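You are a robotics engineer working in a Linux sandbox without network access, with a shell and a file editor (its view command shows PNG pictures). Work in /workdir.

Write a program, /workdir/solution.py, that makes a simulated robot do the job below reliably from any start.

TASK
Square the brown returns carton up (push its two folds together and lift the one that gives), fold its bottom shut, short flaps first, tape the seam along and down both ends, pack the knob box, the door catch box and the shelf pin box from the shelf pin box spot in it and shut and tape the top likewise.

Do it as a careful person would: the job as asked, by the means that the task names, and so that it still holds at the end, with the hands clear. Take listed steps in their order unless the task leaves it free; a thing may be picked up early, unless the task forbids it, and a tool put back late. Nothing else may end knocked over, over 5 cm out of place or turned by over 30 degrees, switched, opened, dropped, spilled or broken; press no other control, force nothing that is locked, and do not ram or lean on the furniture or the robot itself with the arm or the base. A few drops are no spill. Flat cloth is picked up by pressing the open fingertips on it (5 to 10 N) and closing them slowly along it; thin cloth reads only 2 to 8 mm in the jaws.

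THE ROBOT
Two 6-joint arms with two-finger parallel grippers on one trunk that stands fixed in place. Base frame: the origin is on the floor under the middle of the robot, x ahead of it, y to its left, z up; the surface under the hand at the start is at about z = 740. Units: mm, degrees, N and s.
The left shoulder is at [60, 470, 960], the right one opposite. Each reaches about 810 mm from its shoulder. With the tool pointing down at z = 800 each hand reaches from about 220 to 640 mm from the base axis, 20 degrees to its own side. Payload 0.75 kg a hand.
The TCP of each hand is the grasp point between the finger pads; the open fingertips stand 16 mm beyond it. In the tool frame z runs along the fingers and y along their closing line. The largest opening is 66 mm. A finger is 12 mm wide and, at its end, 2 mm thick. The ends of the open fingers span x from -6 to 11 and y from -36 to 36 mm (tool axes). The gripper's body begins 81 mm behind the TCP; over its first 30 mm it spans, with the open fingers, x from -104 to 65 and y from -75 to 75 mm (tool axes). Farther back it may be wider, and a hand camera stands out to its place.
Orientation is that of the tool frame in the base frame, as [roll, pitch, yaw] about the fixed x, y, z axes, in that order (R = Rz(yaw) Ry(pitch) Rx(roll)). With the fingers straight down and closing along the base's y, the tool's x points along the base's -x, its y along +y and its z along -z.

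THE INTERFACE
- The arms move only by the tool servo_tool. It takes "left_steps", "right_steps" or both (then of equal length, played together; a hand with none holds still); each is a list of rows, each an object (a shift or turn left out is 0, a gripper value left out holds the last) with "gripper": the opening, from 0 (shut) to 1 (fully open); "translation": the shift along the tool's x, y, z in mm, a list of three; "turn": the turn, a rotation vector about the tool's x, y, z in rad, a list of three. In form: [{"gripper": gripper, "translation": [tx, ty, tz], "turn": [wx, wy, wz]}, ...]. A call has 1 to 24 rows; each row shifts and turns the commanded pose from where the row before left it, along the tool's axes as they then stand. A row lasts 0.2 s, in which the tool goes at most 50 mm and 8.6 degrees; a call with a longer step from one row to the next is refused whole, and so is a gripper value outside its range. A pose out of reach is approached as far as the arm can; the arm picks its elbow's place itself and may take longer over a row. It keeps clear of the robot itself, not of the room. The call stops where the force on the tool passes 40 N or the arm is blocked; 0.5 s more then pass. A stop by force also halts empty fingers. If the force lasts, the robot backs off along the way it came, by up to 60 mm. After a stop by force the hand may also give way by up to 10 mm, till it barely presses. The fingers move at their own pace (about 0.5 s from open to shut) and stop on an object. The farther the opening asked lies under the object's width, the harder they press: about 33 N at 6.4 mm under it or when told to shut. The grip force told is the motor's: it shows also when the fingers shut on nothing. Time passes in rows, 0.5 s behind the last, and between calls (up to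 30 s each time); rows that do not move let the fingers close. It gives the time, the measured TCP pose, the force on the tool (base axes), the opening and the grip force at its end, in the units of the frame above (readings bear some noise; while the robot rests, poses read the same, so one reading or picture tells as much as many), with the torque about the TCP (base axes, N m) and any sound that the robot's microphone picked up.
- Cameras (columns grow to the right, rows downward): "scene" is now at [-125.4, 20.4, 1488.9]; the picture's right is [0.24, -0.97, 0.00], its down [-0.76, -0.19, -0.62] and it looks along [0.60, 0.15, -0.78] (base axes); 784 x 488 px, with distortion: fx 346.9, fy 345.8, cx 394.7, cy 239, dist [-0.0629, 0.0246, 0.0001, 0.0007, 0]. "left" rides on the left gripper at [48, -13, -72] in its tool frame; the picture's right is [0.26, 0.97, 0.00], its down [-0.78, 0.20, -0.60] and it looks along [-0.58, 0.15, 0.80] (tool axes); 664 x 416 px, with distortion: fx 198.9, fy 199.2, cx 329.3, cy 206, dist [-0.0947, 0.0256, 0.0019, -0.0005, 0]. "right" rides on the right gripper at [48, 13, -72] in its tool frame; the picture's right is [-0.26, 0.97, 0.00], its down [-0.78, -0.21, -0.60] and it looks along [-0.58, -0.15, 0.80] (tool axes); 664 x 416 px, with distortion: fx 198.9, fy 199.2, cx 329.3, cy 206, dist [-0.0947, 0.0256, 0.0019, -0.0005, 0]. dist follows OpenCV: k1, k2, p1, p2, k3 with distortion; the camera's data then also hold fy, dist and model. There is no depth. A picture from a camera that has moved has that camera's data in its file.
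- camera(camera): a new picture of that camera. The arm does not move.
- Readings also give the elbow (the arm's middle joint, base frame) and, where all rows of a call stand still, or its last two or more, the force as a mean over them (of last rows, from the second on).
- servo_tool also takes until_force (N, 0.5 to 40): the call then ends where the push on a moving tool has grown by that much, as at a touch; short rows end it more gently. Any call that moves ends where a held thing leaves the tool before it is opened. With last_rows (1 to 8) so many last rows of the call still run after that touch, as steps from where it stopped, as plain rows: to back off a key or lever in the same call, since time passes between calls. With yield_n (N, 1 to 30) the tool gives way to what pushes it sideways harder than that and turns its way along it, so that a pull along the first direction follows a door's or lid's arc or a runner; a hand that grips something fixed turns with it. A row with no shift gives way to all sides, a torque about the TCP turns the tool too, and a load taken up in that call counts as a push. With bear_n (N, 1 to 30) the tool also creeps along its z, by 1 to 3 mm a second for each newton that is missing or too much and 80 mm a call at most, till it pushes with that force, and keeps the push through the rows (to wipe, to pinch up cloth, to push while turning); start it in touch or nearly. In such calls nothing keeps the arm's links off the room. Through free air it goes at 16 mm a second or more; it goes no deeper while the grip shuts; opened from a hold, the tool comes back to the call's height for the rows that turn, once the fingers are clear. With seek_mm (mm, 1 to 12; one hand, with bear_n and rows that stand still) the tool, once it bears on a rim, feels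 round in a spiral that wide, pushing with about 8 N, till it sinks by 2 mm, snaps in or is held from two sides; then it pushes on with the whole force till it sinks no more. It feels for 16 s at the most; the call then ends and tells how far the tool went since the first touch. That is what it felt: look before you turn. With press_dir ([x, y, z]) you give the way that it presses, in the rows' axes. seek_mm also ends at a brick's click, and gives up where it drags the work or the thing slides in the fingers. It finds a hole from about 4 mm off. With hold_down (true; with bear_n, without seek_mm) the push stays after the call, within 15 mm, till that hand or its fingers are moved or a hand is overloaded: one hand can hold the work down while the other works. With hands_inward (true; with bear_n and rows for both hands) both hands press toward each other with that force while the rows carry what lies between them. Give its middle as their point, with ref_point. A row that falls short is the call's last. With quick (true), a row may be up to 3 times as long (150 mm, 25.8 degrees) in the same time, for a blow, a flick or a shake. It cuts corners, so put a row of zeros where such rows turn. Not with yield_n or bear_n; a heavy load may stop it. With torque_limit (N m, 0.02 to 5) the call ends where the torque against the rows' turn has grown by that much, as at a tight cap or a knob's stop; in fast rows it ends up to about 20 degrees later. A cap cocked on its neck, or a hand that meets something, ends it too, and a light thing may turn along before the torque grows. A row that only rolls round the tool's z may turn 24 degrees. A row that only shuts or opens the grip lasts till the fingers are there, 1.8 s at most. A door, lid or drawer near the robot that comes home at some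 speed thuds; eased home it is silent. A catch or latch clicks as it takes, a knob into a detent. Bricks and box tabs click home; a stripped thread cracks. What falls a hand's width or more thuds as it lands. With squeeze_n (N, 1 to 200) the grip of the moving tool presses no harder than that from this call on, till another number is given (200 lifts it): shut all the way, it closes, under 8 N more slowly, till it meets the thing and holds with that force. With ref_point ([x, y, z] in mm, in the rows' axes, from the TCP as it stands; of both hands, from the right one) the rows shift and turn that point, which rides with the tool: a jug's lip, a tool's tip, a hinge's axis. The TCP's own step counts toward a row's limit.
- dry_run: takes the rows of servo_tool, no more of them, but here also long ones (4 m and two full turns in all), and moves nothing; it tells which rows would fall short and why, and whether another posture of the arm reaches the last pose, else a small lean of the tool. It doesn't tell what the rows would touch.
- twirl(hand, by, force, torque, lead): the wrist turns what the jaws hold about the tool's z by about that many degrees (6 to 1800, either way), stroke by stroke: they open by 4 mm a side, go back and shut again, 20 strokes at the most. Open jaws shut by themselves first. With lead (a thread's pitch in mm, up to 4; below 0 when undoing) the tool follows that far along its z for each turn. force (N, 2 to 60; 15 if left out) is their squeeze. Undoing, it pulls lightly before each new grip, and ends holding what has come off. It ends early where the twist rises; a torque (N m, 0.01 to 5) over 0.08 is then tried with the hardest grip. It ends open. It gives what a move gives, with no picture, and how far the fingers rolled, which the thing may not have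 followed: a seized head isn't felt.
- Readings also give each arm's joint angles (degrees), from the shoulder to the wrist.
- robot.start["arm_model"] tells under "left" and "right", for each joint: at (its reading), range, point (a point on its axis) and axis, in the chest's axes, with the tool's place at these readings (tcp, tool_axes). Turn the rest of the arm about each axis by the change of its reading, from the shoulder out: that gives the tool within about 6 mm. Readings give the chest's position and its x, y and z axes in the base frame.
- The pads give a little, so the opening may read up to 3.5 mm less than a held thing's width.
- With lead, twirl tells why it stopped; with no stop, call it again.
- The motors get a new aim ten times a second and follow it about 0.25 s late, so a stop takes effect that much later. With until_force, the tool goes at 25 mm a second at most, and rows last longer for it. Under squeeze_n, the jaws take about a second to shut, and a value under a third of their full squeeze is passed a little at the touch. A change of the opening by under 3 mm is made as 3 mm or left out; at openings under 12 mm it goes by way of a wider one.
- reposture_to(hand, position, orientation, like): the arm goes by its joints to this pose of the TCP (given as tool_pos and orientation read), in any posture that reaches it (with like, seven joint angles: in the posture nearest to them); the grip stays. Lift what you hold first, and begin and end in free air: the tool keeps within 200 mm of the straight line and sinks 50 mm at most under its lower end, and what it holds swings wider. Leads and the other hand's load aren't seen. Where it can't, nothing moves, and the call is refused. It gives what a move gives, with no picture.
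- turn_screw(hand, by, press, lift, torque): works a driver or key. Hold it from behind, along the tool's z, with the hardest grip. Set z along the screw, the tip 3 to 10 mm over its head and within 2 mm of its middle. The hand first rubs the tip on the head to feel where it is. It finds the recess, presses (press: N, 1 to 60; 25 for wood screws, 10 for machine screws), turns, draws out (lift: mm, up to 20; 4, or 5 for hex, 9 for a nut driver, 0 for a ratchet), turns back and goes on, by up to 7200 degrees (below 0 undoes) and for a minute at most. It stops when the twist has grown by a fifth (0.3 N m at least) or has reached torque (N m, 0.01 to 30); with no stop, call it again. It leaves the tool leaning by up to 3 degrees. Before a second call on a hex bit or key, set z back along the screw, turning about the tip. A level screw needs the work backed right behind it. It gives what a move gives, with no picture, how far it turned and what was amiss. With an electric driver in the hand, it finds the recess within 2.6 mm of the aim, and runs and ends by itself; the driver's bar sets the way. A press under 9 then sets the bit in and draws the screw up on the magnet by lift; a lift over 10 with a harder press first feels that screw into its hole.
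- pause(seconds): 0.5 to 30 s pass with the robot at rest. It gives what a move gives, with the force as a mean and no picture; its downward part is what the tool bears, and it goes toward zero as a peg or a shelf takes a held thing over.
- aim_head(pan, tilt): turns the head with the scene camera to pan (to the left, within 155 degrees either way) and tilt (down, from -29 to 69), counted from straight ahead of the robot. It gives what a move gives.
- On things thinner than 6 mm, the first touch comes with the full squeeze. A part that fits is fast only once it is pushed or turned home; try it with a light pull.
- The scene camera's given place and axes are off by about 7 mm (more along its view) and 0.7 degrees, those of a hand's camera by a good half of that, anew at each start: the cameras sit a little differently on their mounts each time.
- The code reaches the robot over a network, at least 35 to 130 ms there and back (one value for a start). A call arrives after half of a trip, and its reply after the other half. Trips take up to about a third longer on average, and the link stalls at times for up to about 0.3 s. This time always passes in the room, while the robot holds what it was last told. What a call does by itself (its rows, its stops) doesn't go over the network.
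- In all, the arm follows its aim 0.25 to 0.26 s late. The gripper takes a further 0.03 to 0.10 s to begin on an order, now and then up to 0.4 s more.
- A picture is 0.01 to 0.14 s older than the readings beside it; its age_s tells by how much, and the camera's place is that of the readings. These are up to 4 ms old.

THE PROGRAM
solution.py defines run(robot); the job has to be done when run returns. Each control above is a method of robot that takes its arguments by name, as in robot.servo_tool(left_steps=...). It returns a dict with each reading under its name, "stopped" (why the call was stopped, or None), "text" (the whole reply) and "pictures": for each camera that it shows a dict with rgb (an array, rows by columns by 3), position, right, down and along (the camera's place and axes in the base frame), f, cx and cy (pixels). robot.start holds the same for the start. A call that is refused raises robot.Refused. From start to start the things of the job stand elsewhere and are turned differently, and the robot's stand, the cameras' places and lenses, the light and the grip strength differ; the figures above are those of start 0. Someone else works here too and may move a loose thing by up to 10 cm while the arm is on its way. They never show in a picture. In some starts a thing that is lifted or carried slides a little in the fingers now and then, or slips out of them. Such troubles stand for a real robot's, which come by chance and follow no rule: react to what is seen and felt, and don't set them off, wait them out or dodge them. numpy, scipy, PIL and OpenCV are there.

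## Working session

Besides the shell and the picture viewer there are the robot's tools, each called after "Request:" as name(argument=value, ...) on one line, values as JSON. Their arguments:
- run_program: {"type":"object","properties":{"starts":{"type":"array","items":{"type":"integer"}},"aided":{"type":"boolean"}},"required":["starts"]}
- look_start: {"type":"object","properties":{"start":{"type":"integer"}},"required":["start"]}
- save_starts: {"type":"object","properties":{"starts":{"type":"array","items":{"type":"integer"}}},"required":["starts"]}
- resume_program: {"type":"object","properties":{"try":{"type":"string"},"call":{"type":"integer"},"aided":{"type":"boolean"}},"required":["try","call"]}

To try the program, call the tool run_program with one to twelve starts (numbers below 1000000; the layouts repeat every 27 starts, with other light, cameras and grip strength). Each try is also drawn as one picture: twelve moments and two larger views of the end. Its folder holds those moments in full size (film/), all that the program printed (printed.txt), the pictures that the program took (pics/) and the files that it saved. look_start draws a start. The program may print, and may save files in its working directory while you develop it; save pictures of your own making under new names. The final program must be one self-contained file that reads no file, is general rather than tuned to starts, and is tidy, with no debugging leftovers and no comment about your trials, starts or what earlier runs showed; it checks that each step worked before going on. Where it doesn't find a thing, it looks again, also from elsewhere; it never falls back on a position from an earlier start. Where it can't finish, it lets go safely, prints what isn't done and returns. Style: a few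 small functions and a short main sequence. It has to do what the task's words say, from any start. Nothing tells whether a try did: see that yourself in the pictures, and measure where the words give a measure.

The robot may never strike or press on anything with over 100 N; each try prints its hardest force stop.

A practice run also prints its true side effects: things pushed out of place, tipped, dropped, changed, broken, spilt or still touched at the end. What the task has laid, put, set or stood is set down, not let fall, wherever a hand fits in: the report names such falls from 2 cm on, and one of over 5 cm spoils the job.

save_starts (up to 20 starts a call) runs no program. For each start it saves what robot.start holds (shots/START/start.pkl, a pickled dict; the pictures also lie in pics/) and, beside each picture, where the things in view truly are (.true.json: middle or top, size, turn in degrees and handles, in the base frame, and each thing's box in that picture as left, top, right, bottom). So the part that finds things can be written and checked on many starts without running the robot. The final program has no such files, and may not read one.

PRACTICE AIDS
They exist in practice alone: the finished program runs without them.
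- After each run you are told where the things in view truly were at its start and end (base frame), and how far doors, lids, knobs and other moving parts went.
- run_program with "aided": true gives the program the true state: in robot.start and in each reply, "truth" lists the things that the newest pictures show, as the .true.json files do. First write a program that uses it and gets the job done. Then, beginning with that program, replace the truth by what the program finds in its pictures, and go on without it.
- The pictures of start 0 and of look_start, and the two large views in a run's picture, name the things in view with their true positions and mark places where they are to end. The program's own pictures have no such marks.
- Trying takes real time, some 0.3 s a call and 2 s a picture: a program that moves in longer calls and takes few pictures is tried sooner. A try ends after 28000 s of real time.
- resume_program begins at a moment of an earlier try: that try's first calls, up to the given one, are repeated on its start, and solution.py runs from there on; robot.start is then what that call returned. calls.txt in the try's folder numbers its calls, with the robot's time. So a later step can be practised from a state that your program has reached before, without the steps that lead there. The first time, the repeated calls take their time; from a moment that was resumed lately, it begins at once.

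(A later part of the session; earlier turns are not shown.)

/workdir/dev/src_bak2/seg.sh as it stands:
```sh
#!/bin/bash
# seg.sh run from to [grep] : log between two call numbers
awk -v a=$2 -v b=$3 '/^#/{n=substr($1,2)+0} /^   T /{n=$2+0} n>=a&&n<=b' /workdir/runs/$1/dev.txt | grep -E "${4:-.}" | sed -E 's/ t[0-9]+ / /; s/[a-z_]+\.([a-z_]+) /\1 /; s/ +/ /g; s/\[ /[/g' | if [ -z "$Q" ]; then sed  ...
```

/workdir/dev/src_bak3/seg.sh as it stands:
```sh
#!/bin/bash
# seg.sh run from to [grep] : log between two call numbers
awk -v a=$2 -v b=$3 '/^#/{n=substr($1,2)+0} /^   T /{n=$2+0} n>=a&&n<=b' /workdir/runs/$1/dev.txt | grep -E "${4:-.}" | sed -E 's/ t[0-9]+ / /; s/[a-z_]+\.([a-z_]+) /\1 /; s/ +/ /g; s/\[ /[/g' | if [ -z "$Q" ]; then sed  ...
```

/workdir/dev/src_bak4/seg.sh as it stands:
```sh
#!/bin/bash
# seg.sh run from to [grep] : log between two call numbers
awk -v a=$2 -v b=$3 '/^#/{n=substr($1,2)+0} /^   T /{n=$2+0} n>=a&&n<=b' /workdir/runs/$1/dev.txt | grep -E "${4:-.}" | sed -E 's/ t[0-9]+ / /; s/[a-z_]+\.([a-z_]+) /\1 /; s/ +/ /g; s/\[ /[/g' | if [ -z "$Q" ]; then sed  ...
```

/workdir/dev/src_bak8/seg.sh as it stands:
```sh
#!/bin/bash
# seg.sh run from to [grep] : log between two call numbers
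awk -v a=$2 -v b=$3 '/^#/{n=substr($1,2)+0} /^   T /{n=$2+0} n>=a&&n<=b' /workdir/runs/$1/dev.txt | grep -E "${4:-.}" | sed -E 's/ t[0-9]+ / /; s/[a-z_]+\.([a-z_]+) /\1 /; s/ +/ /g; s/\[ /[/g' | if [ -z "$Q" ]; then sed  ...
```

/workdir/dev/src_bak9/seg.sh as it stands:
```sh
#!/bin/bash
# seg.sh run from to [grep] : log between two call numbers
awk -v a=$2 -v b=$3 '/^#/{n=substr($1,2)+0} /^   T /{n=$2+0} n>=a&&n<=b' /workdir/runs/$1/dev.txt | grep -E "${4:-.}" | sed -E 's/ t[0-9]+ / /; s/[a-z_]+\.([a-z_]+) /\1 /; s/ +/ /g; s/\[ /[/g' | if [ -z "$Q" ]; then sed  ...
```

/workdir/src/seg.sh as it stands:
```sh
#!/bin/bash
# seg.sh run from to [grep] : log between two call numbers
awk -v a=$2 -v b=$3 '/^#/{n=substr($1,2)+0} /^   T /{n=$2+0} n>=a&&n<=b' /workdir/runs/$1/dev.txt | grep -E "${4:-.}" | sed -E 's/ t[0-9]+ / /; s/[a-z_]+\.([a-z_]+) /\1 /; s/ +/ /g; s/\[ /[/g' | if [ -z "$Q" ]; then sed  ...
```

View /workdir/pics/m.png

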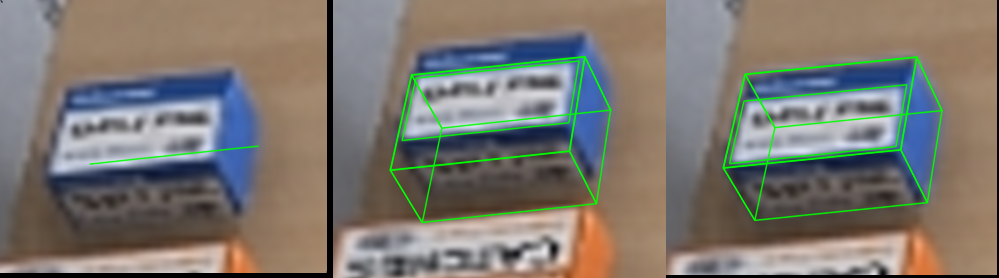

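```bash
cd /workdir/src; ./seg.sh 077_start64 144 236 'fit_carton|^   T|TROUB|ease|bend_fl|stay' | sed -E 's/(red|kno|doo|she)\[[^ ]* ?//g; s/ L[0-9.]+$//' | cut -c1-110 | grep -v -E '^ T [0-9]+ *$' | head -56
```

```text
 T 144 car[319,9,876]-90/90 th89
 fit fit_carton [401 8 740] 91.4 [2 3 0 -4 2] d38/19 s880 q1.42
 fit fit_carton [403 9 740] 91.5 [3 2 2 -2 3] d39/19 s878 q1.42
 T 147 bb=0 fb=0 rb=-0 bt=0 ft=0 lt=-0 rt=-0
#150 stay r p[321 -27 1001] e[2 -1 0] a0 F[3 2 9] g2.4
#152 stay r p[363 -159 1005] e[1 -1 4] a0 F[1 1 1] g53.2
 T 155 car[335,-137,876]-49/90 
 fit fit_carton [399 -83 740] 132.2 [2 1 0 1 3] d53/22 s860 q1.29
 fit fit_carton [398 -83 740] 132.2 [3 1 2 1 3] d53/22 s839 q1.27
 fit fit_carton [401 -84 740] 131.6 [2 1 1 3 2] d54/22 s820 q1.25
 T 159 th88 bb=0 fb=-0 lb=0 rb=-0 bt=1 ft=0 lt=-0 rt=-0
#162 stay r p[360 -163 999] e[1 2 -2] a0 F[2 1 7] g2.4
#164 stay r p[319 -21 1003] e[4 2 2] a1 F[-6 -9 -3] g53.0
 T 167 car[320,16,876]-90/90 th84
 fit fit_carton [403 8 740] 89.6 [6 3 -1 -1 3] d38/20 s968 q1.51
 T 169 bb=0 fb=1 rb=-0 bt=1 ft=-0 lt=-0 rt=-0
#170 come_down l p[404 173 919] e[0 -2 -1] a0 F[2 0 4] g0.0
#171 ease_one l p[408 148 919] e[4 -1 -1] a0 F[-9 6 0] g0.0
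 T 173 car[320,15,876]-90/90
#174 come_down r p[402 -178 996] e[0 1 2] a0 F[-5 -4 -2] g0.0
#176 bend_flaps r p[407 -64 945] e[4 0 2] a1 F[1 1 4] g0.0
#177 stay r p[406 -63 943] e[3 0 1] a0 F[2 0 5] g0.0
#179 bend_flaps r p[406 -95 985] e[4 0 -3] a0 F[10 12 1] g0.0
#180 rest r p[342 -600 1076] e[1 2 3] a1 F[7 -2 5] g0.0
#181 nudge l p[405 173 918] e[1 -2 -2] a0 F[10 -5 -2] g0.0
#182 rest l p[370 469 1073] e[-1 -1 0] a0 F[8 -1 4] g0.0
 T 183 car[347,11,876]-53/90 th61
 fit fit_carton [405 75 740] 128.6 [-10 2 70 15 69] d105/19 s301 q0.84
 fit fit_carton [409 70 740] 127.9 [-5 2 73 55 71] d100/18 s242 q0.79
 T 186 bb=-1 fb=1 rb=2 bt=-0 ft=-0 lt=-0
#189 stay r p[364 -10 1000] e[2 -1 -1] a0 F[-7 -8 1] g2.4
#191 stay r p[317 -23 999] e[2 0 -2] a0 F[7 9 1] g52.6
 T 194 car[318,6,876]-90/90 th79
 fit fit_carton [401 -7 740] 90.0 [9 4 3 -1 2] d23/20 s972 q1.57
 T 196 bb=-1 fb=1 rb=1 bt=1 ft=1 lt=-0 rt=-0
#199 stay r p[320 -40 1001] e[1 1 1] a0 F[3 2 8] g2.4
#201 stay r p[320 -23 1002] e[2 0 2] a0 F[1 2 1] g52.4
 T 204 car[319,22,876]-91/90 th76
 fit fit_carton [402 6 740] 89.1 [10 4 -6 1 6] d37/21 s830 q1.36
 T 206 bb=-1 fb=1 rb=1 bt=1 ft=1 lt=-0 rt=-0
#207 come_down r p[401 -159 922] e[1 1 2] a0 F[1 0 3] g0.0
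#208 ease_short_flaps r p[403 -136 922] e[2 0 2] a0 F[-8 -6 0] g0.0
 T 210 car[322,25,876]-89/90
#211 come_down l p[405 190 997] e[0 -4 4] a0 F[-5 4 -2] g0.0
#213 bend_flaps l p[406 77 944] e[3 -1 1] a0 F[3 -1 5] g0.0
#214 stay l p[406 78 943] e[3 -1 0] a0 F[2 -1 5] g0.0
#216 bend_flaps l p[405 107 986] e[1 -2 -2] a0 F[10 -9 1] g0.0
#217 rest l p[373 466 1076] e[2 -4 3] a1 F[8 -1 4] g0.0
#218 nudge r p[403 -159 921] e[3 1 1] a0 F[9 5 -3] g0.0
#219 rest r p[342 -600 1076] e[0 1 3] a0 F[8 -3 4] g0.0
 T 220 car[295,-18,876]-56/90 th60 lb=2
 fit fit_carton [449 12 740] 123.9 [9 15 87 70 89] d61/14 s327 q0.92
 T 222 bb=-1 fb=-1 rb=1 bt=0 ft=0 lt=-0
#225 stay r p[411 -56 1000] e[2 0 1] a0 F[-12 -12 -5] g0.0
#227 stay r p[332 -22 997] e[3 1 -2] a0 F[6 8 0] g52.6
 T 230 car[287,-24,876]-53/90 th72 lb=1
```

```bash
cd /workdir/src; ls -la; wc -l [a-h]_*.py; cat final.sh; ls ../runs | tail -20
```

```text
total 256
drwxr-xr-x 2 agent agent  4096 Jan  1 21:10 .
drwxr-xr-x 9 agent agent  4096 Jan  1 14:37 ..
-rw-r--r-- 1 agent agent  7365 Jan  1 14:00 a_core.py
-rw-r--r-- 1 agent agent  9022 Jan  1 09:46 b_motion.py
-rw-r--r-- 1 agent agent  1104 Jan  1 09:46 c_cam.py
-rw-r--r-- 1 agent agent  1023 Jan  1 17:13 cal.py
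-rw-r--r-- 1 agent agent  1229 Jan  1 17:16 cal2.py
-rw-r--r-- 1 agent agent  1249 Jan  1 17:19 cal3.py
-rw-r--r-- 1 agent agent   654 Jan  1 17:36 cal4.py
-rw-r--r-- 1 agent agent  3839 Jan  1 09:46 d_survey.py
-rwxr-xr-x 1 agent agent  1914 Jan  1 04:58 dry.py
-rw-r--r-- 1 agent agent  9601 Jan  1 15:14 e_fit.py
-rw-r--r-- 1 agent agent   968 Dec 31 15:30 ed.py
-rwxr-xr-x 1 agent agent   456 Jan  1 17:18 ends.sh
-rw-r--r-- 1 agent agent  7297 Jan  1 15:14 f_find.py
-rwxr-xr-x 1 agent agent   169 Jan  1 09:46 final.sh
-rw-r--r-- 1 agent agent   737 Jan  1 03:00 flaps.py
-rw-r--r-- 1 agent agent 23869 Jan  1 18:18 g_steps.py
-rw-r--r-- 1 agent agent   734 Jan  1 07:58 gf.py
-rw-r--r-- 1 agent agent   594 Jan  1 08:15 gi.py
-rw-r--r-- 1 agent agent   902 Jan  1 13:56 gih.py
-rw-r--r-- 1 agent agent   887 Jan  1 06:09 gp.py
-rw-r--r-- 1 agent agent  4894 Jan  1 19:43 h_main.py
-rwxr-xr-x 1 agent agent   248 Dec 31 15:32 last.sh
-rw-r--r-- 1 agent agent   785 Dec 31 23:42 lat.py
-rw-r--r-- 1 agent agent  3777 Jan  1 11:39 lib.py
-rw-r--r-- 1 agent agent   496 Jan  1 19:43 marg.py
-rwxr-xr-x 1 agent agent   173 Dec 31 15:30 mk.sh
-rw-r--r-- 1 agent agent   797 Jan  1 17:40 mkck.py
-rwxr-xr-x 1 agent agent   124 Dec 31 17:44 py
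-rw-r--r-- 1 agent agent   443 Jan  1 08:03 rolls.py
-rwxr-xr-x 1 agent agent   343 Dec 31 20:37 seg.sh
-rw-r--r-- 1 agent agent  1111 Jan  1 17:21 sf.py
-rw-r--r-- 1 agent agent   671 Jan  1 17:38 sf2.py
-rwxr-xr-x 1 agent agent  1887 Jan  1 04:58 smoke.py
-rw-r--r-- 1 agent agent   669 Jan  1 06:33 t1.py
-rw-r--r-- 1 agent agent  2132 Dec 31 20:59 t_dry.py
-rw-r--r-- 1 agent agent   816 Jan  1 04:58 t_reach.py
-rw-r--r-- 1 agent agent   840 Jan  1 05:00 t_reach2.py
-rw-r--r-- 1 agent agent  1192 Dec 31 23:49 tape.py
-rwxr-xr-x 1 agent agent   432 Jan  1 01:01 tr.sh
-rw-r--r-- 1 agent agent   551 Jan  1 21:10 v.py
-rw-r--r-- 1 agent agent  1015 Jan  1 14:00 x_edge.py
-rw-r--r-- 1 agent agent  1204 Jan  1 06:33 x_gun.py
-rw-r--r-- 1 agent agent  1471 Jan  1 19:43 x_jam.py
-rw-r--r-- 1 agent agent   545 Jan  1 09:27 x_lean.py
-rw-r--r-- 1 agent agent   481 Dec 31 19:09 x_log.py
-rw-r--r-- 1 agent agent  1493 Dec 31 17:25 x_truth.py
-rw-r--r-- 1 agent agent  6033 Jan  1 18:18 y_dev.py
-rw-r--r-- 1 agent agent  6824 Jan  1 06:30 z1.py
  193 a_core.py
  185 b_motion.py
   23 c_cam.py
   74 d_survey.py
  181 e_fit.py
  158 f_find.py
  521 g_steps.py
  133 h_main.py
 1468 total
#!/bin/bash
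cd /workdir/src; cat [a-h]_*.py > ../solution.py; python3 -m py_compile ../solution.py; python3 -m pyflakes ../solution.py 2>/dev/null; wc -l ../solution.py
072_start23
072_start4
073_start56
073_start57
073_start58
073_start59
073_start60
073_start61
073_start62
073_start63
073_start64
073_start65
075_start56
076_start56
077_start56
077_start57
077_start58
077_start60
077_start62
077_start64
```

```bash
cd /workdir/src; grep -n "^def \|^class \|    def " [a-h]_*.py
```

```text
a_core.py:25:def vec(*values):
a_core.py:29:def unit(v):
a_core.py:33:def turn(rotvec):
a_core.py:37:def rot(axis, degrees):
a_core.py:41:def rotvec(matrix):
a_core.py:45:def pose(position=(0, 0, 0), axes=np.eye(3)):
a_core.py:51:def inv(T):
a_core.py:55:def apply(T, points):
a_core.py:59:def axes(z, y):
a_core.py:66:def shifted(T, shift):
a_core.py:70:def raised(T, height):
a_core.py:74:def between(A, B, share):
a_core.py:79:def gap(A, B):
a_core.py:84:def is_near(A, B, distance, angle):
a_core.py:88:def tip(point, R, aside=0):
a_core.py:93:def placed(x, y, yaw):
a_core.py:97:def levelled(T):
a_core.py:139:def side(hand):
a_core.py:143:def shoulder(hand):
a_core.py:147:def chain(hand, q):
a_core.py:159:def postures(hand, T):
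a_core.py:175:def room(q):
a_core.py:180:def levers(hand, q):
a_core.py:186:def read_pose(reply, hand):
a_core.py:191:def read_joints(reply, hand):
b_motion.py:5:class Trouble(Exception):
b_motion.py:9:def within_reach(hand, T):
b_motion.py:17:def nearest_posture(hand, T, q, margin=1):
b_motion.py:24:def posture(hand, T, bend=0):
b_motion.py:30:class Arm:
b_motion.py:33:    def __init__(self, hand, reply):
b_motion.py:37:    def restart(self, reply):
b_motion.py:42:    def steer(self, q, push):
b_motion.py:51:def leg(hand, q, goal, count):
b_motion.py:61:def rows_needed(hand, q, goal, speed, spin):
b_motion.py:67:def servo_rows(aims):
b_motion.py:79:class Rig:
b_motion.py:82:    def __init__(self, robot):
b_motion.py:95:    def call(self, name, **arguments):
b_motion.py:106:    def at(self, hand):
b_motion.py:109:    def width(self, hand):
b_motion.py:112:    def holds(self, hand):
b_motion.py:115:    def look(self, camera="scene"):
b_motion.py:124:    def look_from(self, hand, q):
b_motion.py:131:    def go(self, goals, speed=150, spin=30, grip=None, push=None, settle=0, **options):
b_motion.py:154:    def play(self, rows, options):
b_motion.py:159:    def nudge(self, shifts, **how):
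b_motion.py:164:    def stay(self, *hands, **how):
b_motion.py:168:    def anchor(self, hand, q):
b_motion.py:174:    def hover(self, goals, height, grip=None):
b_motion.py:179:    def rest(self, *hands, height=0):
c_cam.py:4:def told_pose(pic):
c_cam.py:9:def project(pic, points):
c_cam.py:19:def true_pose(pic, offsets, camera_error):
d_survey.py:3:def features(pic, view):
d_survey.py:5:    def rays(u, v):
d_survey.py:23:def matches(pics):
d_survey.py:36:def ray_misses(pics, pairs, errors):
d_survey.py:45:def fit_errors(pics, pairs):
d_survey.py:47:    def errors(x):
d_survey.py:51:    def residuals(x, scale):
d_survey.py:61:def survey(rig):
e_fit.py:5:def blur(image, sigma):
e_fit.py:9:def lookup(image, pixels):
e_fit.py:14:def edge_field(pic):
e_fit.py:22:def unhidden(eye, points, panels):
e_fit.py:35:def crowding(pixels, middles, ways, seen):
e_fit.py:45:def outline_score(pic, field, outlines):
e_fit.py:59:def fit(pic, shape, guess, slack, bends=(), tries=1500):
e_fit.py:64:    def measure(values, sigma):
e_fit.py:71:    def score(values, sigma):
e_fit.py:95:def best_of(sightings):
e_fit.py:99:def outline(*corners):
e_fit.py:104:def walls(corners, low, high):
e_fit.py:108:def ring(x, y, z, radius):
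e_fit.py:113:def box_shape(size):
e_fit.py:115:    def shape(facing, tipped, slope):
e_fit.py:125:def roll_shape(height=HUB[2]):
e_fit.py:129:def gun_shape(pic, place):
e_fit.py:142:def mantle(end, radius, eye):
e_fit.py:148:def is_on_edge(gun):
e_fit.py:152:def sleeve_shape(angle):
e_fit.py:160:def carton_shape(rim):
e_fit.py:162:    def shape(skew, *flaps):
e_fit.py:174:def turned_shape(roll):
e_fit.py:176:    def shape(*flaps):
f_find.py:5:def colour_spot(pic, hue, low, high, height):
f_find.py:13:def search(rig, what, locate, least=0.75):
f_find.py:26:def fit_box(pic, name, ways):
f_find.py:32:def find_box(rig, name):
f_find.py:33:    def locate(pic):
f_find.py:42:def fit_gun(pic, rests, step):
f_find.py:44:    def guesses(rest):
f_find.py:49:    def near(guess, x, y, yaw):
f_find.py:57:def find_gun(rig):
f_find.py:58:    def locate(pic):
f_find.py:65:def fit_sleeve(pic):
f_find.py:70:def fit_carton(pic, rim, shut=False):
f_find.py:75:def find_sleeve(rig):
f_find.py:81:def find_carton(rig, rim, shut=False):
f_find.py:87:def find_turned_carton(rig):
f_find.py:89:    def locate(pic):
f_find.py:99:def confirm(pic, what, shape, place, bends=(), reach=(105, 105, 30), least=0.5):
f_find.py:107:def has_box_colour(pic, name, place):
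f_find.py:118:def confirm_carton(rig):
f_find.py:123:def confirm_box(rig, name, place):
f_find.py:127:def confirm_gun(rig, place):
f_find.py:132:def gun_in_hand(rig):
f_find.py:134:    def narrow_down(tries):
f_find.py:148:def has_buckled(rig, sleeve):
f_find.py:154:def tape_tint(pic, place, spots):
g_steps.py:5:def leaning(toward, degrees):
g_steps.py:10:def reaching(hand, point):
g_steps.py:16:def outward(hand, degrees):
g_steps.py:21:def by_hand(stages):
g_steps.py:25:def come_down(rig, goals, height, grip, check=confirm_carton):
g_steps.py:32:def drag(rig, spots, place, goal, force, check=confirm_carton):
g_steps.py:34:    def touches(at):
g_steps.py:47:def box_grasp(name, place):
g_steps.py:53:def pick_box(rig, name, place):
g_steps.py:67:def set_box(rig, name, goal, height=815):
g_steps.py:78:def clear_table(rig):
g_steps.py:97:def nearest_free_slot(place, others):
g_steps.py:101:def is_parked(place):
g_steps.py:105:def pack(rig, name):
g_steps.py:118:def folds(sleeve, angle, spread=0, rise=0):
g_steps.py:127:def squeeze(force, slope=0):
g_steps.py:131:def start_folds(rig, sleeve, rise):
g_steps.py:145:def open_sleeve(rig, sleeve, angle):
g_steps.py:155:def fetch_sleeve(rig):
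g_steps.py:165:def break_in_folds(rig, sleeve):
g_steps.py:167:    def lead(angle, press, spread=0):
g_steps.py:184:def square_up(rig):
g_steps.py:196:def turn_over(rig, middle, goal, rolls):
g_steps.py:198:    def clamp(at, roll, spread=0):
g_steps.py:215:def stand_up(rig):
g_steps.py:220:def turn_top_up(rig):
g_steps.py:229:def tow(rig, place, rim, bend, goal):
g_steps.py:242:def slide(rig, rim, goal, slack=1, shut=False):
g_steps.py:255:def bend_flaps(rig, place, rim, ways_out, tools, angle, radius, press):
g_steps.py:260:    def touches(a, clearance=4):
g_steps.py:277:def splay_flaps(rig):
g_steps.py:283:def ease_short_flaps(rig, rim):
g_steps.py:295:def fold_short_flaps(rig, rim):
g_steps.py:312:def fold_long_flaps(rig, rim):
g_steps.py:324:def gun_roll(degrees):
g_steps.py:330:def twist(grasp, least):
g_steps.py:336:def grip_gun(rig, place, grasp, least_twist):
g_steps.py:338:    def hand_at(where):
g_steps.py:350:def lay_gun_right(rig, place):
g_steps.py:364:def tip_gun_flat(rig, place):
g_steps.py:374:def fetch_gun(rig):
g_steps.py:391:def take_gun(rig, place):
g_steps.py:405:def put_gun(rig):
g_steps.py:416:def slide_gun_home(rig):
g_steps.py:423:def tidy_gun(rig):
g_steps.py:430:class Taping:
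g_steps.py:433:    def __init__(self, rig, top):
g_steps.py:436:    def hand_pose(self, along, height, pitch):
g_steps.py:440:    def roll(self, along, height, pitch, forward=0, up=2, speed=40):
g_steps.py:445:    def lag(self):
g_steps.py:449:    def up_far_end(self):
g_steps.py:463:    def onto_seam(self):
g_steps.py:474:    def along_seam(self):
g_steps.py:487:    def down_near_end(self):
g_steps.py:500:def hold_flaps_shut(rig, top):
g_steps.py:508:def tape_seam(rig, rim):
h_main.py:5:def is_surveyed(rig):
h_main.py:9:def is_clear(rig):
h_main.py:13:def is_square(rig):
h_main.py:17:def is_standing(rig):
h_main.py:22:def short_flaps_are_in(rig, rim):
h_main.py:30:def long_flaps_are_in(rig, rim):
h_main.py:34:def is_taped(rig, rim):
h_main.py:42:def is_top_up(rig):
h_main.py:46:def is_splayed(rig):
h_main.py:50:def is_packed(rig, name):
h_main.py:59:def is_tidy(rig):
h_main.py:81:def withdraw(rig, hand):
h_main.py:104:def recover(rig, hand):
h_main.py:112:def attempt(rig, what, step, check, *arguments):
h_main.py:127:def run(robot):
```

```bash
cd /workdir/src; cat a_core.py b_motion.py c_cam.py
```

```text
"""Square up the returns carton, fold and tape its bottom, pack three boxes in it, and fold and tape its top.

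Things are found by fitting their outlines to the pictures. The soft arms are led joint by joint, and press by being
aimed beyond what they touch. Each step in STEPS is checked in new pictures and repeated if it has not worked.
Poses are 4 x 4 matrices in the base frame; the units are mm, degrees and N.
"""
from collections import namedtuple
from contextlib import suppress
from itertools import combinations

import cv2
import numpy as np
from scipy.optimize import least_squares
from scipy.spatial.transform import Rotation

X, Y, Z = np.eye(3)
HANDS = ("left", "right")
CAMERAS = HANDS + ("scene",)
HEAD = {"pan": -8, "tilt": 50}
Sighting = namedtuple("Sighting", "shape place bends score support")


# ---- Geometry --------------------------------------------------------------------------------------------------------

def vec(*values):
    return np.array(values, float)


def unit(v):
    return np.asarray(v, float) / np.linalg.norm(v)


def turn(rotvec):
    return cv2.Rodrigues(np.asarray(rotvec, float))[0]


def rot(axis, degrees):
    return turn(unit(axis) * np.radians(degrees))


def rotvec(matrix):
    return Rotation.from_matrix(matrix).as_rotvec()


def pose(position=(0, 0, 0), axes=np.eye(3)):
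    out = np.eye(4)
    out[:3, :3], out[:3, 3] = axes, position
    return out


def inv(T):
    return np.linalg.inv(T)


def apply(T, points):
    return np.asarray(points, float) @ T[:3, :3].T + T[:3, 3]


def axes(z, y):
    """Tool axes with the fingers along z and closing, as nearly as can be, along y."""
    z = unit(z)
    y = unit(y - np.dot(y, z) * z)
    return np.column_stack([np.cross(y, z), y, z])


def shifted(T, shift):
    return pose(T[:3, 3] + shift, T[:3, :3])


def raised(T, height):
    return shifted(T, max(height - T[2, 3], 0) * Z)


def between(A, B, share):
    spin = rotvec(A[:3, :3].T @ B[:3, :3])
    return pose(A[:3, 3] + share * (B[:3, 3] - A[:3, 3]), A[:3, :3] @ turn(share * spin))


def gap(A, B):
    """Distance (mm) and angle (degrees) between two poses."""
    return np.linalg.norm(A[:3, 3] - B[:3, 3]), np.degrees(np.linalg.norm(rotvec(A[:3, :3].T @ B[:3, :3])))


def is_near(A, B, distance, angle):
    return np.all(np.less(gap(A, B), (distance, angle)))


def tip(point, R, aside=0):
    """The tool pose with axes R that puts the ends of the fingers at this point."""
    return pose(point - R @ vec(2, aside, 16), R)


def placed(x, y, yaw):
    return pose((x, y, TABLE), rot(Z, yaw))


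def levelled(T):
    return pose(T[:3, 3], axes(Z, np.cross(Z, T[:3, 0])))


# ---- The things of the job -------------------------------------------------------------------------------------------

DOWN = axes(-Z, Y)
TABLE = 740
BOXES = {"knob box": (85, 55, 38), "door catch box": (100, 45, 30), "shelf pin box": (70, 50, 34)}
LYING, PROPPED = [(-30, 30), (-45, 15), (0, 0)], [(-30, 30), (0, 0), (-38, 38)]  # ranges of box_shape's numbers
HUES = {"knob box": (135, 35), "door catch box": (19, 8), "shelf pin box": (222, 25), "tape gun": (0, 9)}
BOTTOM_UP, TOP_UP = 187, 104  # the height of the carton's upper rim over the table
TURNED_HEIGHTS = {0: 118, -90: 88, -180: 71, -270: 88}  # of its middle, by how far it is rolled from bottom up
HUB, ROLLER, HANDLE_WIDTH = vec(36, 8, 24.5), vec(141, -50, 0), 21.8
GUN_FLAT = [pose(29 * Z), pose(29 * Z, rot(X, 180))]  # the ways in which the tape gun can rest on the table
GUN_ON_EDGE = [pose(height * Z, rot(Y, pitch) @ rot(X, roll))
               for height, pitch, roll in ((49, -20.5, -90), (87, 49.5, -90), (45, -6.5, 90))]
GUN_GRASP = tip(vec(-45, -17, -7), rot(Z, 180) @ DOWN)

# Where things are brought to be worked on, chosen by the arms' reach.
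SLOTS = [placed(x, 355, 90) for x in (375, 460, 545)]
SQUARING_PLACE, TURNING_PLACE, TAPING_PLACE = placed(395, 100, 90), placed(400, 10, 90), placed(405, -78, 131)
LIFTING_PLACE, LAYING_PLACE = pose((515, -490, TABLE + 29), rot(Z, 82)), placed(440, -525, 10)
# The boxes' places in the carton: in its middle, clear of the short flaps' swing.
PACKING = dict(zip(BOXES, (pose((0, -37, 9), rot(X, -8)), pose((0, 37, 9), rot(X, 8)), pose((0, -27, 45), rot(Z, 90)))))

# ---- The arms --------------------------------------------------------------------------------------------------------

LINKS = (vec(0, 0, 0), vec(59.5, 0, 300), vec(0, 0, 200), vec(0, 0, 100), vec(0, 0, 104.7), vec(0, 0, 95))
LOW, HIGH = vec(-175, -104, 2, -175, -105, -175), vec(175, 70, 178, 175, 126, 175)
PLAY = vec(0.2, 1.05, 0.55, 0.2, 0.32, 0.26)  # degrees by which each joint trails its aim
SAG = vec(0, 2.4, 1.8, 5, 2.5, 0)  # degrees per metre of the hand's lever
GIVE = vec(0.38, 0.28, 0.18, 0.63, 0.3, 2.5)  # degrees per N m
FINGERTIPS = vec(0, 0, 12)
REST = {"left": vec(0, -22, 112, 0, 70, 0), "right": vec(-25, -22, 112, 0, 70, 0)}
SURVEY_POSTURES = ((60, 0, 55, -30, 75, 115), (-15, 15, 70, 80, 105, 115), (-20, -45, 125, 70, 75, 50),
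                   (40, 0, 125, 90, 25, -10), (5, -30, 140, 65, 35, -105), (30, 15, 75, -10, 70, -45),
                   (60, -10, 135, -55, 25, 0), (65, 25, 125, -90, 95, 45))
OVER_CARTON, BEYOND_CARTON = vec(45, 26, 71, 12, 71, 118), vec(9, 39, 71, 60, 74, 124)
GUN_WAY_BACK = [vec(73, 5, 98, 62, -38, -68), vec(35, -8, 112, -14, -22, 6), vec(6, 8, 104, -58, -44, 83)]


def side(hand):
    return 1 if hand == "left" else -1


def shoulder(hand):
    return vec(60, 470 * side(hand), 960)


def chain(hand, q):
    """The tool's pose, and a point on each joint's axis with that axis, at joint angles q."""
    roll = -side(hand) * Z
    p, R, points, dirs = shoulder(hand), np.eye(3), [], []
    for angle, axis, link in zip(q, (roll, Y, Y, roll, Y, roll), LINKS):
        points.append(p)
        dirs.append(R @ axis)
        R = R @ rot(axis, angle)
        p = p + R @ link
    return pose(p, R), np.array(points), np.array(dirs)


def postures(hand, T):
    """Both sets of joint angles (wrist bent either way) that reach T; none if it is too far."""
    w = T[:3, 3] - 199.7 * T[:3, 2] - shoulder(hand)
    upper, crook = np.hypot(59.5, 300), np.arctan2(59.5, 300)
    c = (w @ w - upper ** 2 - 300 ** 2) / (600 * upper)
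    if abs(c) > 1:
        return []
    bend, swing = np.arccos(c), np.arctan2(w[1], w[0])
    lift = np.arctan2(np.hypot(w[0], w[1]), w[2]) - np.arctan2(300 * np.sin(bend), upper + 300 * c) - crook
    M = (turn(swing * Z) @ turn((lift + bend + crook) * Y)).T @ T[:3, :3]
    k = -side(hand)
    return [np.degrees([k * swing, lift, bend + crook, k * np.arctan2(s * M[1, 2], s * M[0, 2]),
                        s * np.arccos(np.clip(M[2, 2], -1, 1)), k * np.arctan2(s * M[2, 1], -s * M[2, 0])])
            for s in (1, -1)]


def room(q):
    """Degrees left to the nearest joint limit."""
    return min((q - LOW).min(), (HIGH - q).min())


def levers(hand, q):
    """The lever (m) that the hand's weight has about each joint."""
    _, points, dirs = chain(hand, q)
    return np.einsum("ij,ij->i", dirs, np.cross(points[5] - points, -Z)) / 1000


def read_pose(reply, hand):
    return pose(reply[hand + "_tool_pos"],
                Rotation.from_euler("xyz", reply[hand + "_orientation"], degrees=True).as_matrix())


def read_joints(reply, hand):
    return np.delete(np.array(reply[hand + "_joint angles"], float), 2)



# ---- Moving ----------------------------------------------------------------------------------------------------------

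class Trouble(Exception):
    """Something did not go as planned; the step may be tried again."""


def within_reach(hand, T):
    """T, leaned about the fingertips by a few degrees where the arm would otherwise be stretched straight."""
    wrist = apply(T, -199.7 * Z) - shoulder(hand)
    axis = np.cross(T[:3, 2], unit(wrist))
    lean = np.clip(np.degrees((np.linalg.norm(wrist) - 590) / 216 / np.linalg.norm(axis)), 0, 12)
    return tip(apply(T, (2, 0, 16)), rot(axis, lean) @ T[:3, :3])


def nearest_posture(hand, T, q, margin=1):
    options = [p for p in postures(hand, T) if room(p) > margin and np.abs(p - q).max() < 100]
    if not options:
        raise Trouble(f"the {hand} hand cannot reach {T[:3, 3].round()}")
    return min(options, key=lambda p: np.abs(p - q).sum())


def posture(hand, T, bend=0):
    """The joint angles for T with the wrist bent the usual way (0) or the other (1)."""
    options = postures(hand, within_reach(hand, T))
    return nearest_posture(hand, within_reach(hand, T), options[bend] if options else 0)


class Arm:
    """Turns wanted joint angles into aims for the servo, allowing for the joints' offsets, sag, play and give."""

    def __init__(self, hand, reply):
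        self.hand, self.offsets = hand, np.zeros(6)
        self.restart(reply)

    def restart(self, reply):
        self.q, self.lag = read_joints(reply, self.hand) + self.offsets, np.zeros(6)
        self.bearing = FINGERTIPS  # the point of the tool that pushes
        self.steer(self.q, np.zeros(3))

    def steer(self, q, push):
        T, points, dirs = chain(self.hand, q)
        give = GIVE * np.einsum("ij,ij->i", dirs, np.cross(apply(T, self.bearing) - points, push)) / 1000
        self.lag = np.clip(self.lag + (q - self.q) / 0.25, -1, 1)
        self.aim = chain(self.hand, q - self.offsets + PLAY * self.lag - SAG * levers(self.hand, q) + give)[0]
        self.q, self.wanted, self.push = q, T, push
        return self.aim


def leg(hand, q, goal, count):
    """Joint angles on the way to a goal: in a straight line to a pose, joint by joint to joint angles."""
    if np.ndim(goal) == 1:
        return list(np.linspace(q, goal, count + 1)[1:])
    start, way = chain(hand, q)[0], [q]
    for share in np.linspace(0, 1, count + 1)[1:]:
        way.append(nearest_posture(hand, within_reach(hand, between(start, goal, share)), way[-1]))
    return way[1:]


def rows_needed(hand, q, goal, speed, spin):
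    poses = [chain(hand, p)[0] for p in np.linspace(q, goal, 9)] if np.ndim(goal) == 1 else [chain(hand, q)[0], goal]
    steps = np.array([gap(a, b) for a, b in zip(poses, poses[1:])])
    return int(len(steps) * (steps / (0.2 * speed, 0.2 * spin)).max()) + 1


def servo_rows(aims):
    """Rows that lead the hands together through their lists of aims, none of them too long."""
    rows = {hand: [] for hand in aims}
    for pairs in zip(*(zip(way, way[1:]) for way in aims.values())):
        shares = np.linspace(0, 1, 2 + int(max(np.divide(gap(*pair), (49, 8.5)).max() for pair in pairs)))
        for hand, pair in zip(aims, pairs):
            for a, b in zip(shares, shares[1:]):
                step = inv(between(*pair, a)) @ between(*pair, b)
                rows[hand].append({"translation": step[:3, 3].tolist(), "turn": rotvec(step[:3, :3]).tolist()})
    return rows


class Rig:
    """The robot, with what has been measured about its arms and cameras."""

    def __init__(self, robot):
        self.robot, self.reply = robot, robot.start
        self.arms = {hand: Arm(hand, robot.start) for hand in HANDS}
        self.mounts = {hand: inv(read_pose(robot.start, hand)) @ told_pose(robot.start["pictures"][hand])
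                       for hand in HANDS}
        self.camera_errors = {camera: np.eye(4) for camera in CAMERAS}
        self.agreement = 0  # the share of the survey's rays that meet
        self.carton = None  # its latest sighting
        self.ways = {}  # for each box, how it was last seen to lie
        self.put_down = {}  # for each hand that carries something, how to be rid of it
        self.gun_home = None  # where the hand took the tape gun, while that is away from there
        self.packed = []  # the boxes that have been let go in the carton

    def call(self, name, **arguments):
        try:
            reply = getattr(self.robot, name)(**arguments)
        except self.robot.Refused as refusal:
            raise Trouble(f"{name} was refused: {refusal}") from refusal
        if "left_tool_pos" in reply:
            self.reply = reply
        if reply["stopped"]:
            raise Trouble(reply["stopped"])
        return reply

    def at(self, hand):
        return chain(hand, read_joints(self.reply, hand) + self.arms[hand].offsets)[0]

    def width(self, hand):
        return self.reply[hand + "_grip_width"]

    def holds(self, hand):
        return 15 < self.width(hand) < 63

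    def look(self, camera="scene"):
        pic = dict(self.call("camera", camera=camera)["pictures"][camera], camera=camera)
        pic["told"] = told_pose(pic)
        if camera in HANDS:
            pic["mount"] = self.mounts[camera]
            pic["joints"] = nearest_posture(camera, pic["told"] @ inv(pic["mount"]), self.arms[camera].q, -10)
        pic["pose"] = true_pose(pic, self.arms[camera].offsets if camera in HANDS else 0, self.camera_errors[camera])
        return pic

    def look_from(self, hand, q):
        """Take a picture with a hand's camera at these joint angles, and come back to rest."""
        self.go({hand: q}, speed=215, spin=36, grip=1, settle=1)
        pic = self.look(hand)
        self.rest(hand)
        return pic

    def go(self, goals, speed=150, spin=30, grip=None, push=None, settle=0, **options):
        """Lead each hand through its goal or list of goals, while its push changes evenly to the one given."""
        goals = {hand: goal if isinstance(goal, list) else [goal] for hand, goal in goals.items()}
        ways = {hand: [self.arms[hand].q] for hand in goals}
        for stage in zip(*goals.values()):
            count = max(rows_needed(hand, ways[hand][-1], goal, speed, spin) for hand, goal in zip(goals, stage))
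            for hand, goal in zip(goals, stage):
                ways[hand] += leg(hand, ways[hand][-1], goal, count)
        aims = {}
        for hand, way in ways.items():
            arm = self.arms[hand]
            pushes = np.linspace(arm.push, (push or {}).get(hand, arm.push), len(way))
            aims[hand] = [arm.steer(q, force) for q, force in zip(way, pushes)] + settle * [arm.aim]
        rows = servo_rows(aims)
        for hand in rows if grip is not None else ():
            rows[hand][0]["gripper"] = grip[hand] if isinstance(grip, dict) else grip
        self.play(rows, options)
        for hand in goals:
            if not is_near(self.at(hand), self.arms[hand].wanted, 75, 20):
                raise Trouble(f"the {hand} hand has not followed")
            if hand in self.put_down and not self.holds(hand):
                raise Trouble(f"the {hand} hand has lost what it held")

    def play(self, rows, options):
        for first in range(0, max(map(len, rows.values())), 24):
            steps = {hand + "_steps": some[first:first + 24] for hand, some in rows.items()}
            self.call("servo_tool", **steps, **options)

    def nudge(self, shifts, **how):
        """Shift the hands from where they are wanted now, and stop pushing."""
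        self.go({hand: shifted(self.arms[hand].wanted, shift) for hand, shift in shifts.items()},
                push=dict.fromkeys(shifts, np.zeros(3)), **how)

    def stay(self, *hands, **how):
        """Change the grip or the push without moving."""
        self.go({hand: self.arms[hand].q for hand in hands}, **{"settle": 2, **how})

    def anchor(self, hand, q):
        """Send the arm to these joint angles outright, since servo rows only tell it by how much its aim changes."""
        aim = self.arms[hand].steer(q, self.arms[hand].push)
        self.call("reposture_to", hand=hand, position=aim[:3, 3].tolist(), like=np.insert(q, 2, 0).tolist(),
                  orientation=Rotation.from_matrix(aim[:3, :3]).as_euler("xyz", degrees=True).tolist())

    def hover(self, goals, height, grip=None):
        """Swing the hands to this height over their goals."""
        self.go({hand: posture(hand, raised(T, height)) for hand, T in goals.items()}, speed=215, spin=36, grip=grip,
                settle=1)

    def rest(self, *hands, height=0):
        """Lift the hands to this height and swing them out of the head camera's view."""
        self.go({hand: [raised(self.arms[hand].wanted, height), REST[hand]] for hand in hands}, speed=215, spin=36,
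                push=dict.fromkeys(hands, np.zeros(3)))
        for hand in hands:
            if not is_near(self.at(hand), self.arms[hand].wanted, 11, 3):
                self.anchor(hand, REST[hand])

# ---- Cameras and their calibration -----------------------------------------------------------------------------------

def told_pose(pic):
    R = np.column_stack([pic["right"], pic["down"], pic["along"]])
    return pose(pic["position"], Rotation.from_matrix(R).as_matrix())


def project(pic, points):
    local = (np.asarray(points, float) - pic["pose"][:3, 3]) @ pic["pose"][:3, :3]
    x, y = np.clip(np.moveaxis(local[..., :2], -1, 0) / np.maximum(local[..., 2], 1), -2.5, 2.5)
    k1, k2, p1, p2, k3 = pic["dist"]
    r2 = x * x + y * y
    gain = 1 + r2 * (k1 + r2 * (k2 + r2 * k3))
    return np.stack([pic["cx"] + pic["f"] * (x * gain + 2 * p1 * x * y + p2 * (r2 + 2 * x * x)),
                     pic["cy"] + pic["fy"] * (y * gain + 2 * p2 * x * y + p1 * (r2 + 2 * y * y))], -1)


def true_pose(pic, offsets, camera_error):
    """Where the camera really was, given its arm's joint offsets and its error on its mount."""
    if pic["camera"] not in HANDS:
        return pic["told"] @ camera_error
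    return chain(pic["camera"], pic["joints"] + offsets)[0] @ pic["mount"] @ camera_error
```

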